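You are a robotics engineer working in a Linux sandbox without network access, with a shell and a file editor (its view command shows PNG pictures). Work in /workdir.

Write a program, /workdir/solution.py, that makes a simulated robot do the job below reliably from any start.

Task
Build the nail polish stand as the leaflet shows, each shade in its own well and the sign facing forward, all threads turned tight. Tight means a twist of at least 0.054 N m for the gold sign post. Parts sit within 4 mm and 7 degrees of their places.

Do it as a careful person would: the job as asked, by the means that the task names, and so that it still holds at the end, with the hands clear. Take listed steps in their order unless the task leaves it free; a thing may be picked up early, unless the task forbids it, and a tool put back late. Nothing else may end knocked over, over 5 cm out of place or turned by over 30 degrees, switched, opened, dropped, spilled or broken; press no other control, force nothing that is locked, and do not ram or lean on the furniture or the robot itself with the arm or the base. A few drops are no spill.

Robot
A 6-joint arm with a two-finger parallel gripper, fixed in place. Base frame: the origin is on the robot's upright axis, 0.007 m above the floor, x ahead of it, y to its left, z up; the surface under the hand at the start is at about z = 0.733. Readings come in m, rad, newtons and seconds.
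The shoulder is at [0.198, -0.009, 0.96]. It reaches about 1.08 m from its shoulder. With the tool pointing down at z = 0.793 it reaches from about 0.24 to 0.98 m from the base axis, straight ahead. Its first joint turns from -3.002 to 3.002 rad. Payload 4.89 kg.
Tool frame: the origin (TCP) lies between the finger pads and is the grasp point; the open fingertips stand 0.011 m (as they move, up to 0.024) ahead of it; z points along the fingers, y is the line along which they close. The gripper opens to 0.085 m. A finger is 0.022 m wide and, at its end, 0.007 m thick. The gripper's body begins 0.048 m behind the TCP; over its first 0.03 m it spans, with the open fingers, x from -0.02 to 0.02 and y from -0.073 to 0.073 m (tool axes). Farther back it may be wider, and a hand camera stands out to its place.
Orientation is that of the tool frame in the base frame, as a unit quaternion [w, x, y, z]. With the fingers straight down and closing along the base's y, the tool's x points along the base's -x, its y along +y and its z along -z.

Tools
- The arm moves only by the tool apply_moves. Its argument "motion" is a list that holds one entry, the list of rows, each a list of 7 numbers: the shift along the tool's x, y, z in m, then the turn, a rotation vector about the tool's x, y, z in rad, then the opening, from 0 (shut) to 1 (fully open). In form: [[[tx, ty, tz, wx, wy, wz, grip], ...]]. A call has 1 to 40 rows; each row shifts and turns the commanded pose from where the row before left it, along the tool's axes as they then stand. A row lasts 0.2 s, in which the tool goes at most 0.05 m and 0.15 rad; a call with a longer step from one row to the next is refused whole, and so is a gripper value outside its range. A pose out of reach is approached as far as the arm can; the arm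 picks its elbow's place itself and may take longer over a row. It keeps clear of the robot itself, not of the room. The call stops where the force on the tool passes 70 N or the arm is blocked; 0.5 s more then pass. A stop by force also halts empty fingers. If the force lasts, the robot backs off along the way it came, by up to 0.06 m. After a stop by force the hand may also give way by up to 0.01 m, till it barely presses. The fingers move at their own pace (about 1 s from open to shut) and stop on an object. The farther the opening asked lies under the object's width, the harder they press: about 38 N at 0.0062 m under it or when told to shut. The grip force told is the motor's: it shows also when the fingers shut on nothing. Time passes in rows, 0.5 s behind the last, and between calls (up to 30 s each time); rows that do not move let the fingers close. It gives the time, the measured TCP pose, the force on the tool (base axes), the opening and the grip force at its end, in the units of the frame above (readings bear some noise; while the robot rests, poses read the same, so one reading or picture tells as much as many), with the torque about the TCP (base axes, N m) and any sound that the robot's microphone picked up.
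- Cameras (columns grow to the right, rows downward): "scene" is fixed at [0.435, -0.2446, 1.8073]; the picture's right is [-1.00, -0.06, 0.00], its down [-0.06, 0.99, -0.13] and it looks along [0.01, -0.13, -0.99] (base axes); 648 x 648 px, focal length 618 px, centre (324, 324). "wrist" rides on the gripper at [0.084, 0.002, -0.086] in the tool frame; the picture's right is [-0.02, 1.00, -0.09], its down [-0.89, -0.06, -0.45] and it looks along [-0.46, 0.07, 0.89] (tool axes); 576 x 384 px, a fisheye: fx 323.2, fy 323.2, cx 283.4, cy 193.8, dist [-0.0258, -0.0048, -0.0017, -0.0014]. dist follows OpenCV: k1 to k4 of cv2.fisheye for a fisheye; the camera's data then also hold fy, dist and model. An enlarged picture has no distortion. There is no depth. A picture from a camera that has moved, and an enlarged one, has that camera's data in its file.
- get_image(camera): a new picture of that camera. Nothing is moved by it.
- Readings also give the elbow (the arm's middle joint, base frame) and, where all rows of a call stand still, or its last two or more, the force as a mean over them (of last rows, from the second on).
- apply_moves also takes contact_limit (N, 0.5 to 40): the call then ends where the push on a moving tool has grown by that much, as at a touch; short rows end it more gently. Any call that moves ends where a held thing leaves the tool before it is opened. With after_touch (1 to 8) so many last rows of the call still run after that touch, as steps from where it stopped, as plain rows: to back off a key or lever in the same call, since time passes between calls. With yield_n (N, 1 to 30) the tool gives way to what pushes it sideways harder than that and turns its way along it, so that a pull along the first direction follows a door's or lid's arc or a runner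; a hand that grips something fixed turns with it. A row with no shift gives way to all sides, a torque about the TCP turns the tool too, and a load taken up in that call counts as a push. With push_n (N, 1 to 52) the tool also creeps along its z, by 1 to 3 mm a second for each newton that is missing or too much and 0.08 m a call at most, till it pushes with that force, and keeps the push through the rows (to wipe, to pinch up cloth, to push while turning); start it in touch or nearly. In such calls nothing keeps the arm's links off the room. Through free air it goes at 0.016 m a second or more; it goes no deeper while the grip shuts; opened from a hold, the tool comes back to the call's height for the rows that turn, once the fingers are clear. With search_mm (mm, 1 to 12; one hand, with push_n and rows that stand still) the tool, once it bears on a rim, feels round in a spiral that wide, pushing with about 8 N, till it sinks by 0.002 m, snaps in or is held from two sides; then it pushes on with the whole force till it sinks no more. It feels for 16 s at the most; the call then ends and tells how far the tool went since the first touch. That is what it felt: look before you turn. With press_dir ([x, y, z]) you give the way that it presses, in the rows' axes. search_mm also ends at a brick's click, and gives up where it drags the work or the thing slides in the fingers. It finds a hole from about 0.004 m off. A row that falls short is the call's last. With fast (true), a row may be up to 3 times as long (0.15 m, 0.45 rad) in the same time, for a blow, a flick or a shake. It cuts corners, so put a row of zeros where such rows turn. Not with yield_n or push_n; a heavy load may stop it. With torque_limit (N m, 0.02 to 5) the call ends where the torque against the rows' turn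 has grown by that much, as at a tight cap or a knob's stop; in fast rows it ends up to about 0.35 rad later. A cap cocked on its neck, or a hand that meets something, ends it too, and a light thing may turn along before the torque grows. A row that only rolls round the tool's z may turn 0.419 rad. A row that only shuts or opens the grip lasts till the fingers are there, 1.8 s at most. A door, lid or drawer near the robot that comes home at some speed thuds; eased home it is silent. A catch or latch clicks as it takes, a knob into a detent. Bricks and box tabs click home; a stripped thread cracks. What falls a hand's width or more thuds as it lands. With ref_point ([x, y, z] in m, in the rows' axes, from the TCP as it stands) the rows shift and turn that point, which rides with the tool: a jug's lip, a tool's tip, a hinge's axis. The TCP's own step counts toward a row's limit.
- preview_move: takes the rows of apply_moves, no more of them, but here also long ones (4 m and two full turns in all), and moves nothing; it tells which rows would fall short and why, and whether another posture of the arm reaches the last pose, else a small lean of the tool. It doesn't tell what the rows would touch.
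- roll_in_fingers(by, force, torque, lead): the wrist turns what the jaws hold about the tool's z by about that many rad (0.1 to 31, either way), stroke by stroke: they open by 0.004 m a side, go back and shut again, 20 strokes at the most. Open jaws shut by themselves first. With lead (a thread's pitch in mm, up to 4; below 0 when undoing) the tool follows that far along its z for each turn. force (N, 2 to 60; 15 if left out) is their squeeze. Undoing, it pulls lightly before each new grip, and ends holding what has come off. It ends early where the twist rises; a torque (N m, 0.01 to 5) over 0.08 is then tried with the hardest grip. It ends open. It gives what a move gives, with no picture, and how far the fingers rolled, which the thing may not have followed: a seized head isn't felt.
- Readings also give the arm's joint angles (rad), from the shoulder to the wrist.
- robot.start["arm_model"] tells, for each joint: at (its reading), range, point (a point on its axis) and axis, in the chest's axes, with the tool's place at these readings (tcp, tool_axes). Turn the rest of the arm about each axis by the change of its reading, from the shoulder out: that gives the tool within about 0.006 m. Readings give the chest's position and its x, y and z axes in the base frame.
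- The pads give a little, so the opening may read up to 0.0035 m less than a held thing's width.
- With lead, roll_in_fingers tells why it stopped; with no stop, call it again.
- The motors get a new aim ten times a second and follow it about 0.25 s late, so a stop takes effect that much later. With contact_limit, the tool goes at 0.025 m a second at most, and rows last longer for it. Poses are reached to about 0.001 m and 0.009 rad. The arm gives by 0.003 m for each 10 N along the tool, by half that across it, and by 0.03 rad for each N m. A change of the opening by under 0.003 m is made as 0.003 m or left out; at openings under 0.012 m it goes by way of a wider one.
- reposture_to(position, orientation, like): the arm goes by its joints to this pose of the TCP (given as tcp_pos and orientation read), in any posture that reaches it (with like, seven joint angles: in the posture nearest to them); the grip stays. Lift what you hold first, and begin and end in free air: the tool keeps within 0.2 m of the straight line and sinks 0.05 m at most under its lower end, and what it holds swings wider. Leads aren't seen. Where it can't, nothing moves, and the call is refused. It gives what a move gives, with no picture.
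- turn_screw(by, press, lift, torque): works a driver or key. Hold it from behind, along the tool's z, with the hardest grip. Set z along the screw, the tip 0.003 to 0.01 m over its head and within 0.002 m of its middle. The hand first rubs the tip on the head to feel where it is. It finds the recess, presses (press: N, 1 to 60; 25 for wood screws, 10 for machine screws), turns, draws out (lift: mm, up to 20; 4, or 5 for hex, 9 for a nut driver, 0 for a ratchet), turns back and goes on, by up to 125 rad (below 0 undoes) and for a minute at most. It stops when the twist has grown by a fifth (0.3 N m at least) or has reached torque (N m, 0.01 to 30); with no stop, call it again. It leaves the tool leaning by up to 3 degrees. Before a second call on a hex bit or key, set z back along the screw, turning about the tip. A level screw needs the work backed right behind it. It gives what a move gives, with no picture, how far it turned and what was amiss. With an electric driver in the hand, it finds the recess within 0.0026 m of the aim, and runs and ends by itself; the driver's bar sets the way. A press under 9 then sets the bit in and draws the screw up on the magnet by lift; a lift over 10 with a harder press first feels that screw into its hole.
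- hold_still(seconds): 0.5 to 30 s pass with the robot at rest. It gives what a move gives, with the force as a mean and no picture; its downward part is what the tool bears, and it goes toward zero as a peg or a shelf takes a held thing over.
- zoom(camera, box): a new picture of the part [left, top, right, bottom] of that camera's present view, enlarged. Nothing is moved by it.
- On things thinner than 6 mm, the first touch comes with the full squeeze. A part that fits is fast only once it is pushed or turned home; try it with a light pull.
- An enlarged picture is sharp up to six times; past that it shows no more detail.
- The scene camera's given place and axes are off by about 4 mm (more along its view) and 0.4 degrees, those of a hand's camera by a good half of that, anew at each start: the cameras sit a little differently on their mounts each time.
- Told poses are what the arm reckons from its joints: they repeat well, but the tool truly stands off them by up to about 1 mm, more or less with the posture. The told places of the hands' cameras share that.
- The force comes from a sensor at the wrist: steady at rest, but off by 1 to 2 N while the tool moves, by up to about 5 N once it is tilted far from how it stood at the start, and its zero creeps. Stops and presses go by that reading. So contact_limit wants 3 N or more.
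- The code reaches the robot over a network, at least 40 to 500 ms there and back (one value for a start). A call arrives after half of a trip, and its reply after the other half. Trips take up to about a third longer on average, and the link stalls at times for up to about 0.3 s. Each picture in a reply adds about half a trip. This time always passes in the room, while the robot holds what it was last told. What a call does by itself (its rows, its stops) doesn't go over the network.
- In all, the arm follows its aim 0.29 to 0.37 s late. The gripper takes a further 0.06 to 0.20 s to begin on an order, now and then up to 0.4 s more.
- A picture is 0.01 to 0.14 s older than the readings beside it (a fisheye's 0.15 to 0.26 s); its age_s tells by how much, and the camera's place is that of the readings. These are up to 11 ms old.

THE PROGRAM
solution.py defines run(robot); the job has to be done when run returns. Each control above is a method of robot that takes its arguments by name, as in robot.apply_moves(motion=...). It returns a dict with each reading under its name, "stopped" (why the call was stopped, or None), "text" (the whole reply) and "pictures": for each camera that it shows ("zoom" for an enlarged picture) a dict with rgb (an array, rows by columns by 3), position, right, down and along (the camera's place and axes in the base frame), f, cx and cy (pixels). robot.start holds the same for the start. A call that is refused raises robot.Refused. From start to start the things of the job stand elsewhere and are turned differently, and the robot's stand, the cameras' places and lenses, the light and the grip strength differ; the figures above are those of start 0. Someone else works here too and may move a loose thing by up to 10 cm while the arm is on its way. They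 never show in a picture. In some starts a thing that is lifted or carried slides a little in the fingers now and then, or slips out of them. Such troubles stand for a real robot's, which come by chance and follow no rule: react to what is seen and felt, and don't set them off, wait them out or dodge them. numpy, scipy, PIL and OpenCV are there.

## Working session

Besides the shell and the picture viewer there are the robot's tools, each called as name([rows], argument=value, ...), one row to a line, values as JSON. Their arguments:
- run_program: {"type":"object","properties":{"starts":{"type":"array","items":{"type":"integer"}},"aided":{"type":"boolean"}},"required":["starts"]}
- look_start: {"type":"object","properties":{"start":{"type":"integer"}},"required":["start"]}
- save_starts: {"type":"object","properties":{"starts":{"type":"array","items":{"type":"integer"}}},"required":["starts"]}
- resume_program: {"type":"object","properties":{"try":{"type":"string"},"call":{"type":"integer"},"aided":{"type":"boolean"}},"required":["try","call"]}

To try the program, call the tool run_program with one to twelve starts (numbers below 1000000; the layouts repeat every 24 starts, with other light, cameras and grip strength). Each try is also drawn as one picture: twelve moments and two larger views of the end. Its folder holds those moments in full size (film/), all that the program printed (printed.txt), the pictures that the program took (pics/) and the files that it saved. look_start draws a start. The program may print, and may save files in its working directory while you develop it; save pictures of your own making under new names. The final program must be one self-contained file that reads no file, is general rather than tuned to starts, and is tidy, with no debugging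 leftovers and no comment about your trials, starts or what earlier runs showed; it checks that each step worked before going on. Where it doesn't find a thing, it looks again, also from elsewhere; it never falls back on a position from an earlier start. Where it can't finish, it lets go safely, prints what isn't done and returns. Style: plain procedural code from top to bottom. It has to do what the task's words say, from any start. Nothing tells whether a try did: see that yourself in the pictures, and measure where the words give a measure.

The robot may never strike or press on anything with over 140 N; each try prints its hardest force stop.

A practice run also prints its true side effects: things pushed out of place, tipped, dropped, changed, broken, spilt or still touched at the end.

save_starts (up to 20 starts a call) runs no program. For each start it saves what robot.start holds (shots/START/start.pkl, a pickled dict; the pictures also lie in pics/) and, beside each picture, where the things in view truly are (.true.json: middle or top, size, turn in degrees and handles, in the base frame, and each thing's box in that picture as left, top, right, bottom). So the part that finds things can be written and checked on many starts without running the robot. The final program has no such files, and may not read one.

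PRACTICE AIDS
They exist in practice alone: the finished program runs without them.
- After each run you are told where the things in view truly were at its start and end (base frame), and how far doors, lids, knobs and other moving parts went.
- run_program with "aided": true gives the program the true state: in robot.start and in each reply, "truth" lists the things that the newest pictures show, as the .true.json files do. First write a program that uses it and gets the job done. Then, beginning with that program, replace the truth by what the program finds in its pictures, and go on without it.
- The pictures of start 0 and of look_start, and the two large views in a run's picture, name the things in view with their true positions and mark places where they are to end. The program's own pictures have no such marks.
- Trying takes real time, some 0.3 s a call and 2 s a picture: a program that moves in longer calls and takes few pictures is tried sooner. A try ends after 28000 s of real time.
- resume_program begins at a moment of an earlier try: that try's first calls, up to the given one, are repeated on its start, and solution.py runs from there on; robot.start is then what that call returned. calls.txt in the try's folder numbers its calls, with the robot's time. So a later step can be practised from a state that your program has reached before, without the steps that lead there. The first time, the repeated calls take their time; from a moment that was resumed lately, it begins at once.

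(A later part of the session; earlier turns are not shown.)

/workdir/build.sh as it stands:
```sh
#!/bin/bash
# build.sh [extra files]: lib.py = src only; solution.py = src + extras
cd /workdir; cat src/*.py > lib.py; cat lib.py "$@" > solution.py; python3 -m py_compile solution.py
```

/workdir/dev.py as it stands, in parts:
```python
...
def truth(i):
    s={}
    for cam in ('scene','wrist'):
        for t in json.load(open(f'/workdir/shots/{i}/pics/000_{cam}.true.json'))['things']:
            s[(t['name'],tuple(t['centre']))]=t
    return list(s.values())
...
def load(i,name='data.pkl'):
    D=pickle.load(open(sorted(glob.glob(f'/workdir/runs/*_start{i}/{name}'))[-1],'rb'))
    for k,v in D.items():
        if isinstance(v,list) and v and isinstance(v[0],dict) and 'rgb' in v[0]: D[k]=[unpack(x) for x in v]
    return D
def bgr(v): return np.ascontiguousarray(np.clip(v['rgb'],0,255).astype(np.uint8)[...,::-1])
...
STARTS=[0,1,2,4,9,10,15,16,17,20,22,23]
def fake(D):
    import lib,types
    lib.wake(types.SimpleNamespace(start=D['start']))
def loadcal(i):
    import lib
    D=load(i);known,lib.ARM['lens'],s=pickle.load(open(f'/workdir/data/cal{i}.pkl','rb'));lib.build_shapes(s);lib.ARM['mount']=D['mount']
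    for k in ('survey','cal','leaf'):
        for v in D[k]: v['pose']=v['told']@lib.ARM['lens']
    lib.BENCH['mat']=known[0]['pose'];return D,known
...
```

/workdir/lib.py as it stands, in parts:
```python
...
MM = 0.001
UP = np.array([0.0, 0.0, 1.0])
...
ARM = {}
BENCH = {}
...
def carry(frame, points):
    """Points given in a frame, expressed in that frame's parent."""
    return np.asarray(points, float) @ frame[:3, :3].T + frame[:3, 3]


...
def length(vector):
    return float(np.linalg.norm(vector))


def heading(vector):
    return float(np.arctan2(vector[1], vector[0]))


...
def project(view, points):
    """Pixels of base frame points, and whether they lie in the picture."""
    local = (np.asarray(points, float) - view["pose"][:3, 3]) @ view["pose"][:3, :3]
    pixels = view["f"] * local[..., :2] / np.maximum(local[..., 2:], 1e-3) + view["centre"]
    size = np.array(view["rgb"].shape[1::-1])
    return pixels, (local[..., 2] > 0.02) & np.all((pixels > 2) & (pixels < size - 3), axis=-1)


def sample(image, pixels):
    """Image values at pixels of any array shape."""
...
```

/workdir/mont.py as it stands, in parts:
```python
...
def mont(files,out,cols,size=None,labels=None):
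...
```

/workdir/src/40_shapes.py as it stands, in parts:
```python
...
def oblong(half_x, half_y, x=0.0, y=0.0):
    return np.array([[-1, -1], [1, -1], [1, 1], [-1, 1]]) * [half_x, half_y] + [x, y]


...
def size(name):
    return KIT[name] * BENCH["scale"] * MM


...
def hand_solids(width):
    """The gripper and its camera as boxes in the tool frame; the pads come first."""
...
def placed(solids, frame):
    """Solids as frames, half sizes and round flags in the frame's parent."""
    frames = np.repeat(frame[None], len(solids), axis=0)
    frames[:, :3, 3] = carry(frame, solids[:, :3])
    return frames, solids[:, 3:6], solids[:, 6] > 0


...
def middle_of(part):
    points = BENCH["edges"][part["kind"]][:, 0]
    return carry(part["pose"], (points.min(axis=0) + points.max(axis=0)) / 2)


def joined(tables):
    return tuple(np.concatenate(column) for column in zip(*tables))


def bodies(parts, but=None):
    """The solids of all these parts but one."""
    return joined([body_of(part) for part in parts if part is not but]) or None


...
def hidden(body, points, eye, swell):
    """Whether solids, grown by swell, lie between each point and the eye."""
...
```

```bash
cd /workdir && cat > src/60_shades.py <<'E'


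# -------------------------------------------------------------------- shades

def colour_of(part, views):
    """Median colour of a bottle's cap in the views that show it."""
    samples = []
    for view in views:
        eye = view["pose"][:3, 3]
        points = carry(part["pose"], np.outer(size("top_h") - np.arange(4) * MM, UP))
        pixels, seen = project(view, points)
        seen &= ~hidden(joined([bodies(BENCH["parts"], part), placed(hand_solids(view["width"])[:-3], view["tool"])]),
                        points, eye, MM)
        samples += list(sample(view["rgb"], pixels[seen]))
    return np.median(samples, axis=0)


def key_panels(view):
    """Corner pixels of dark four-sided panels on light paper, from the front left one round."""
    grey = cv2.GaussianBlur(view["rgb"].mean(axis=-1), (0, 0), 0.8)
    paper = cv2.dilate(cv2.medianBlur(grey, 5), np.ones((41, 41), np.uint8))
    panels = []
    for contour in cv2.findContours((grey < 0.45 * paper).astype(np.uint8), cv2.RETR_LIST, cv2.CHAIN_APPROX_SIMPLE)[0]:
        hull = cv2.convexHull(contour)
        corners = cv2.approxPolyDP(hull, 0.025 * cv2.arcLength(hull, True), True)[:, 0]
        if len(corners) == 4 and cv2.contourArea(hull) > 3000:
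            panels.append(corners)
    return panels
E
./build.sh; cat > tmp/t2.py <<'E'
import sys;sys.path.insert(0,'/workdir')
from ba import *
C={};ims=[]
for i in STARTS:
    D,known=loadcal(i);V=D['survey']+D['cal'];BENCH['parts']=known;T=[t for t in truth(i) if 'polish' in t['name']]
    pts=np.concatenate([carry(p['pose'],[[x*size('well_pitch'),0,size('rail_h')] for x in (-1,0,1)]) for p in known if p['kind']=='rail'])
    per=[np.median(sample(v['rgb'],project(v,pts)[0][project(v,pts)[1]]),axis=0) for v in V if project(v,pts)[1].sum()>2]
    cream=np.median(per,axis=0);print(i,cream.round(),np.mean(per,axis=1).round())
    for p in known:
        if p['kind']=='bottle':
            m=[t['name'].split()[0] for t in T if length(middle_of(p)[:2]-t['centre'][:2])<.012]
            try: C.setdefault(m[0] if m else '?',[]).append(colour_of(p,[v for v in V if project(v,middle_of(p)+[0,0,.035])[1]])/cream)
            except Exception as e: print(e)
    v=D['leaf'][0];im=bgr(v)
    for c in key_panels(v): cv2.polylines(im,[c],True,(0,0,255),1)
    ims.append(im)
for k,v in C.items(): print(k,len(v),np.median(v,0).round(2),np.std(v,0).round(2))
print(np.round(C['?'],2).tolist())
mont(ims,'tmp/a.png',4,450)
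E
python3 tmp/t2.py
```

```text
0 [163. 162. 146.] [156. 147. 167. 157. 155. 162. 163.]
1 [190. 197. 173.] [199. 197. 177. 175. 187. 193. 183.]
2 [172. 173. 157.] [167. 159. 167. 168. 163. 192. 175.]
4 [187. 187. 150.] [172. 181. 175. 182. 173. 174. 175. 184.]
9 [185. 182. 171.] [189. 175. 177. 181. 183. 178. 184. 177.]
10 [194. 180. 173.] [172. 177. 189. 200. 183. 170. 181. 205.]
15 [189. 167. 156.] [178. 170. 184. 166. 154. 161. 177.]
16 [182. 168. 162.] [179. 173. 169. 168. 154. 172. 164. 172.]
17 [186. 187. 168.] [184. 186. 176. 165. 166. 187.]
20 [164. 168. 150.] [156. 164. 161. 179. 147. 159. 168.]
22 [191. 174. 172.] [195. 202. 179. 179. 169. 172. 187. 176.]
23 [189. 177. 182.] [190. 169. 190. 202. 185. 168. 179. 180.]
white 12 [1.09 1.12 1.2 ] [0.07 0.07 0.08]
red 12 [0.85 0.28 0.33] [0.04 0.01 0.04]
? 12 [0.28 0.29 0.32] [0.03 0.03 0.04]
purple 12 [0.6  0.35 0.86] [0.05 0.04 0.07]
yellow 12 [1.06 0.94 0.28] [0.06 0.05 0.05]
teal 12 [0.27 0.79 0.88] [0.03 0.06 0.06]
blue 12 [0.3  0.41 0.95] [0.03 0.04 0.07]
brown 12 [0.52 0.37 0.31] [0.05 0.04 0.04]
pink 12 [1.13 0.79 0.95] [0.08 0.06 0.07]
orange 12 [1.03 0.57 0.25] [0.11 0.06 0.06]
green 12 [0.32 0.69 0.39] [0.04 0.07 0.05]
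grey 12 [0.63 0.66 0.75] [0.05 0.05 0.06]
[[0.25999999046325684, 0.2800000011920929, 0.30000001192092896], [0.3199999928474426, 0.33000001311302185, 0.3700000047683716], [0.2800000011920929, 0.28999999165534973, 0.3199999928474426], [0.23000000417232513, 0.23999999463558197, 0.2800000011920929], [0.27000001072883606, 0.2800000011920929, 0.3199999928474426], [0.2800000011920929, 0.28999999165534973, 0.3100000023841858], [0.27000001072883606, 0.2800000011920929, 0.3199999928474426], [0.36000001430511475, 0.3799999952316284, 0.4099999964237213], [0.33000001311302185, 0.3400000035762787, 0.3799999952316284], [0.25, 0.27000001072883606, 0.30000001192092896], [0.28999999165534973, 0.30000001192092896, 0.33000001311302185], [0.2800000011920929, 0.28999999165534973, 0.33000001311302185]]
```

View /workdir/tmp/a.png

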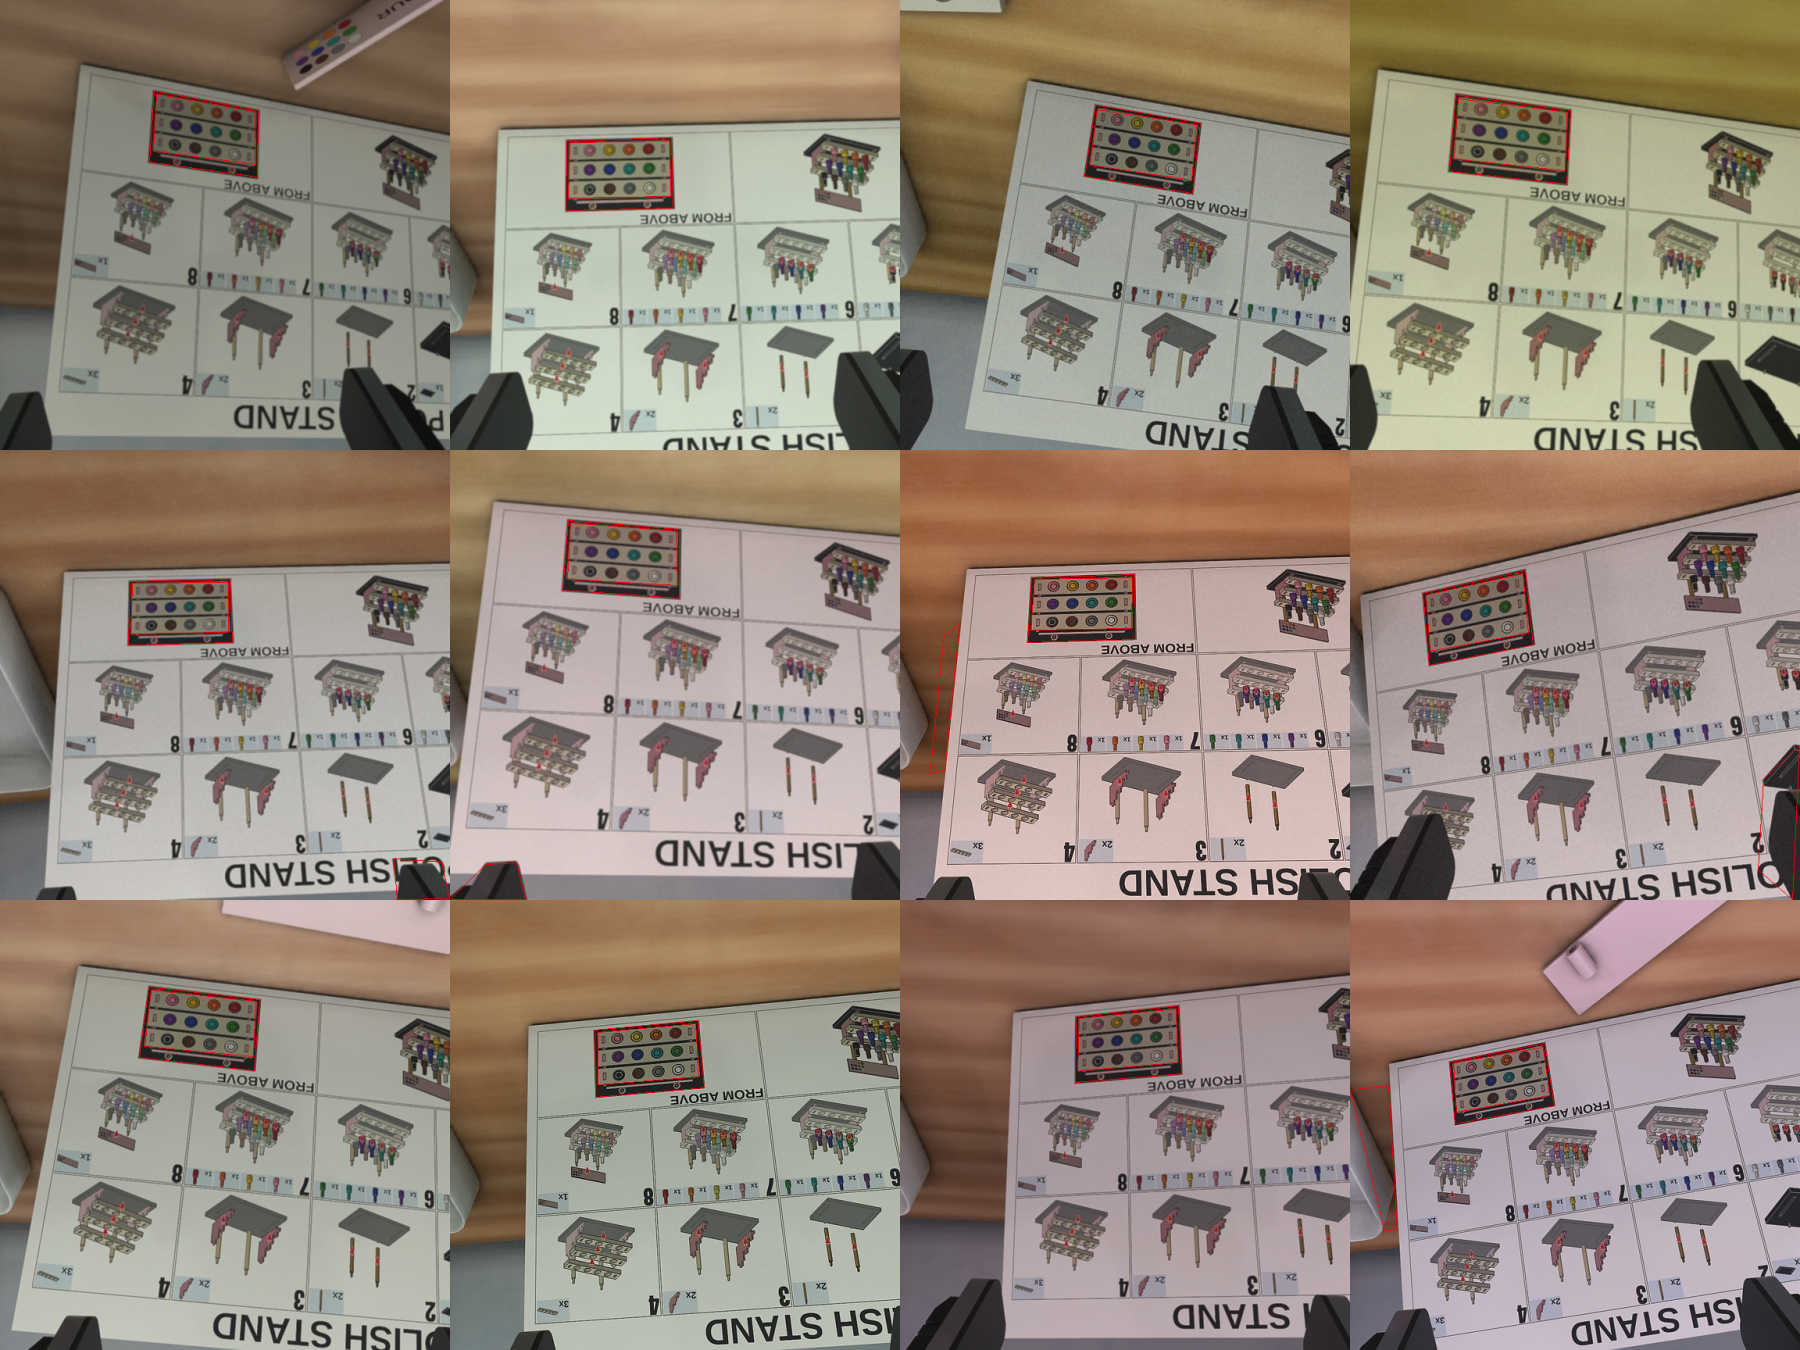

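```bash
cd /workdir && cat > src/60_shades.py <<'E'


# -------------------------------------------------------------------- shades

SHADES = dict(white=(109, 112, 120), grey=(63, 66, 75), black=(28, 29, 32), brown=(52, 37, 31),
              red=(85, 28, 33), orange=(103, 57, 25), yellow=(106, 94, 28), pink=(113, 79, 95),
              green=(32, 69, 39), teal=(27, 79, 88), blue=(30, 41, 95), purple=(60, 35, 86))


def name_shades(colours):
    """The names of twelve colours, one of each shade, and the worst misfit among them."""
    def balanced(values):
        logs = np.log(np.array(values, float) + 8)
        logs -= logs.mean(axis=0)
        logs -= 0.4 * logs.mean(axis=1, keepdims=True)
        return logs / (logs.std() + 1e-6)

    misfit = np.linalg.norm(balanced(colours)[:, None] - balanced(list(SHADES.values())), axis=-1)
    rows, columns = linear_sum_assignment(misfit ** 2)
    return [list(SHADES)[column] for column in columns], misfit[rows, columns].max()


def colour_of(bottle, views):
    """Median colour of the top of a bottle's cap in the views that show it."""
    points = carry(bottle["pose"], np.outer(size("top_h") - np.arange(1, 5) * MM, UP))
    samples = [np.zeros((0, 3))]
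    for view in views:
        pixels, seen = project(view, points)
        screens = joined([bodies(BENCH["parts"], bottle), placed(hand_solids(view["width"])[:-3], view["tool"])])
        samples.append(sample(view["rgb"], pixels)[seen & ~hidden(screens, points, view["pose"][:3, 3], MM)])
    samples = np.concatenate(samples)
    return np.median(samples, axis=0) if len(samples) else np.zeros(3)


def well_place(row, column):
    """Where a well lies over the plate; rows count from the front, columns from the left."""
    return [(column - 1.5) * size("well_pitch"), size("slot_y") + (row - 1) * size("step_l")]


def read_key(view):
    """The shades in the leaflet's view from above, row by row from the front left, and their misfit."""
    grey = cv2.GaussianBlur(view["rgb"].mean(axis=-1), (0, 0), 0.8)
    paper = cv2.dilate(cv2.medianBlur(grey, 5), np.ones((41, 41), np.uint8))
    plate = oblong(size("plate_x"), size("plate_y"))
    discs = np.array([well_place(row, column) for row in range(3) for column in range(4)])
    discs = discs[:, None] + (np.indices((5, 5)).reshape(2, -1).T - 2) * 2.5 * MM
    best = (None, np.inf)
    for contour in cv2.findContours((grey < 0.45 * paper).astype(np.uint8), cv2.RETR_LIST,
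                                    cv2.CHAIN_APPROX_SIMPLE)[0]:
        hull = cv2.convexHull(contour)
        corners = cv2.approxPolyDP(hull, 0.025 * cv2.arcLength(hull, True), True)[:, 0]
        if len(corners) != 4 or cv2.contourArea(hull) < 3000:
            continue
        rays = np.column_stack([corners - view["centre"], [view["f"]] * 4])
        rays = rays @ view["pose"][:3, :3].T @ BENCH["mat"][:3, :3]
        flat = rays[:, :2] / -rays[:, 2:]
        order = np.argsort([heading(corner) for corner in flat - flat.mean(axis=0)])
        warp = cv2.getPerspectiveTransform(plate.astype(np.float32), corners[order].astype(np.float32))
        reading = name_shades(np.median(sample(view["rgb"], cv2.perspectiveTransform(discs, warp)), axis=1))
        best = min(best, reading, key=lambda each: each[1])
    return best
E
./build.sh; cat > tmp/t2.py <<'E'
import sys;sys.path.insert(0,'/workdir')
from ba import *
want='red orange yellow pink green teal blue purple white grey brown black'.split()
for i in STARTS:
    D,known=loadcal(i);V=D['survey']+D['cal'];BENCH['parts']=known;T=[t for t in truth(i) if 'polish' in t['name']]
    B=[p for p in known if p['kind']=='bottle'];names,m=name_shades([colour_of(p,V) for p in B])
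    tr=[([t['name'].split()[0] for t in T if length(middle_of(p)[:2]-t['centre'][:2])<.012]+['black'])[0] for p in B]
    R=[read_key(v) for v in D['leaf']+V]
    print(i,names==tr,'%.2f'%m,' '.join('%s%.2f'%('+' if n==want else '-',m) for n,m in R if m<2.2))
M=[]
for i in range(26):
    s=pickle.load(open(f'shots/{i}/start.pkl','rb'));fake(dict(start=s));M.append(np.r_[ARM['mount'][:3,3],ARM['mount'][:3,2],ARM['mount'][:3,0]])
print(np.min(M,0),np.max(M,0),sep='\n')
E
python3 tmp/t2.py
```

```text
0 True 0.60 +1.26 -2.12 -1.97 +1.10 +1.02 -2.17
1 True 0.83 +1.51 -1.94 +1.13 +1.13
2 True 0.42 +0.78 -1.84 -2.19 -1.99 -2.12 +1.24 -1.40 -1.98 -1.92
4 True 0.41 +0.98 -1.64 -2.17 +1.05 -1.70 -1.73 -2.19 -1.95
9 True 0.39 +0.99 +1.21 +1.19 -1.56 -2.05
10 True 0.32 +0.96 +1.09 +1.21 -1.74 -1.82
15 True 0.46 +0.39 -2.17 -2.14 +0.61 +0.53
16 True 0.67 +0.73 -2.18 -1.84 -1.68 -1.82 +0.87 -2.11 -2.19 -2.11 -2.10
17 True 0.38 +0.83 +1.07 +0.94 -2.00 -2.04
20 True 0.45 +0.35 +0.70 +0.67 -1.90 -2.14
22 True 0.39 +0.66 +0.98 +0.98 -1.87 -2.15
23 True 0.32 +0.72 +0.71 +0.33 -2.14 -1.98
[ 0.0723 -0.0069 -0.0862 -0.5016 -0.0668  0.8635 -0.0953  0.993  -0.0892]
[ 0.0829  0.0047 -0.0797 -0.3526  0.0675  0.9352  0.1013  0.9995  0.0971]
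```

```bash
cd /workdir && cat > tmp/t2.py <<'E'
import sys;sys.path.insert(0,'/workdir')
from ba import *
ims=[];g0=cv2.getPerspectiveTransform;W=[]
def g(a,b): W.append(g0(a,b));return W[-1]
cv2.getPerspectiveTransform=g
n0=lib.name_shades;C=[]
def n(c): C.append((n0(c)[1],c));return n0(c)
lib.name_shades=n
for i in (0,1,15,20):
    D,known=loadcal(i);v=D['leaf'][0];W.clear();C.clear();read_key(v);k=np.argmin([c[0] for c in C]);print(C[k][1].round().astype(int).tolist())
    A=np.array([[.0006,0,-.135],[0,-.0006,.1],[0,0,1]])
    im=cv2.warpPerspective(bgr(v),W[k]@A,(450,333),flags=cv2.WARP_INVERSE_MAP|cv2.INTER_CUBIC)
    for r in range(3):
        for c in range(4): cv2.circle(im,tuple((np.linalg.inv(A)@[*well_place(r,c),1])[:2].round().astype(int)),2,(0,255,255),-1)
    ims.append(im)
mont(ims,'tmp/a.png',4)
E
python3 tmp/t2.py
```

```text
[[67, 25, 28], [92, 47, 30], [94, 76, 30], [86, 56, 62], [32, 58, 28], [27, 68, 59], [25, 33, 60], [46, 31, 56], [108, 107, 97], [58, 60, 57], [46, 34, 30], [47, 47, 44]]
[[103, 37, 37], [131, 68, 34], [126, 107, 32], [128, 83, 89], [42, 88, 41], [34, 96, 87], [37, 51, 96], [72, 44, 89], [143, 147, 131], [76, 82, 78], [66, 50, 40], [71, 74, 69]]
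[[98, 33, 34], [136, 66, 36], [150, 112, 40], [136, 84, 90], [45, 75, 40], [35, 86, 83], [39, 46, 90], [76, 41, 85], [155, 139, 131], [87, 79, 80], [72, 44, 37], [44, 41, 42]]
[[83, 35, 31], [116, 68, 32], [108, 98, 36], [119, 88, 88], [39, 77, 41], [34, 88, 88], [34, 43, 80], [63, 40, 72], [124, 127, 117], [66, 69, 66], [55, 41, 32], [33, 35, 34]]
```

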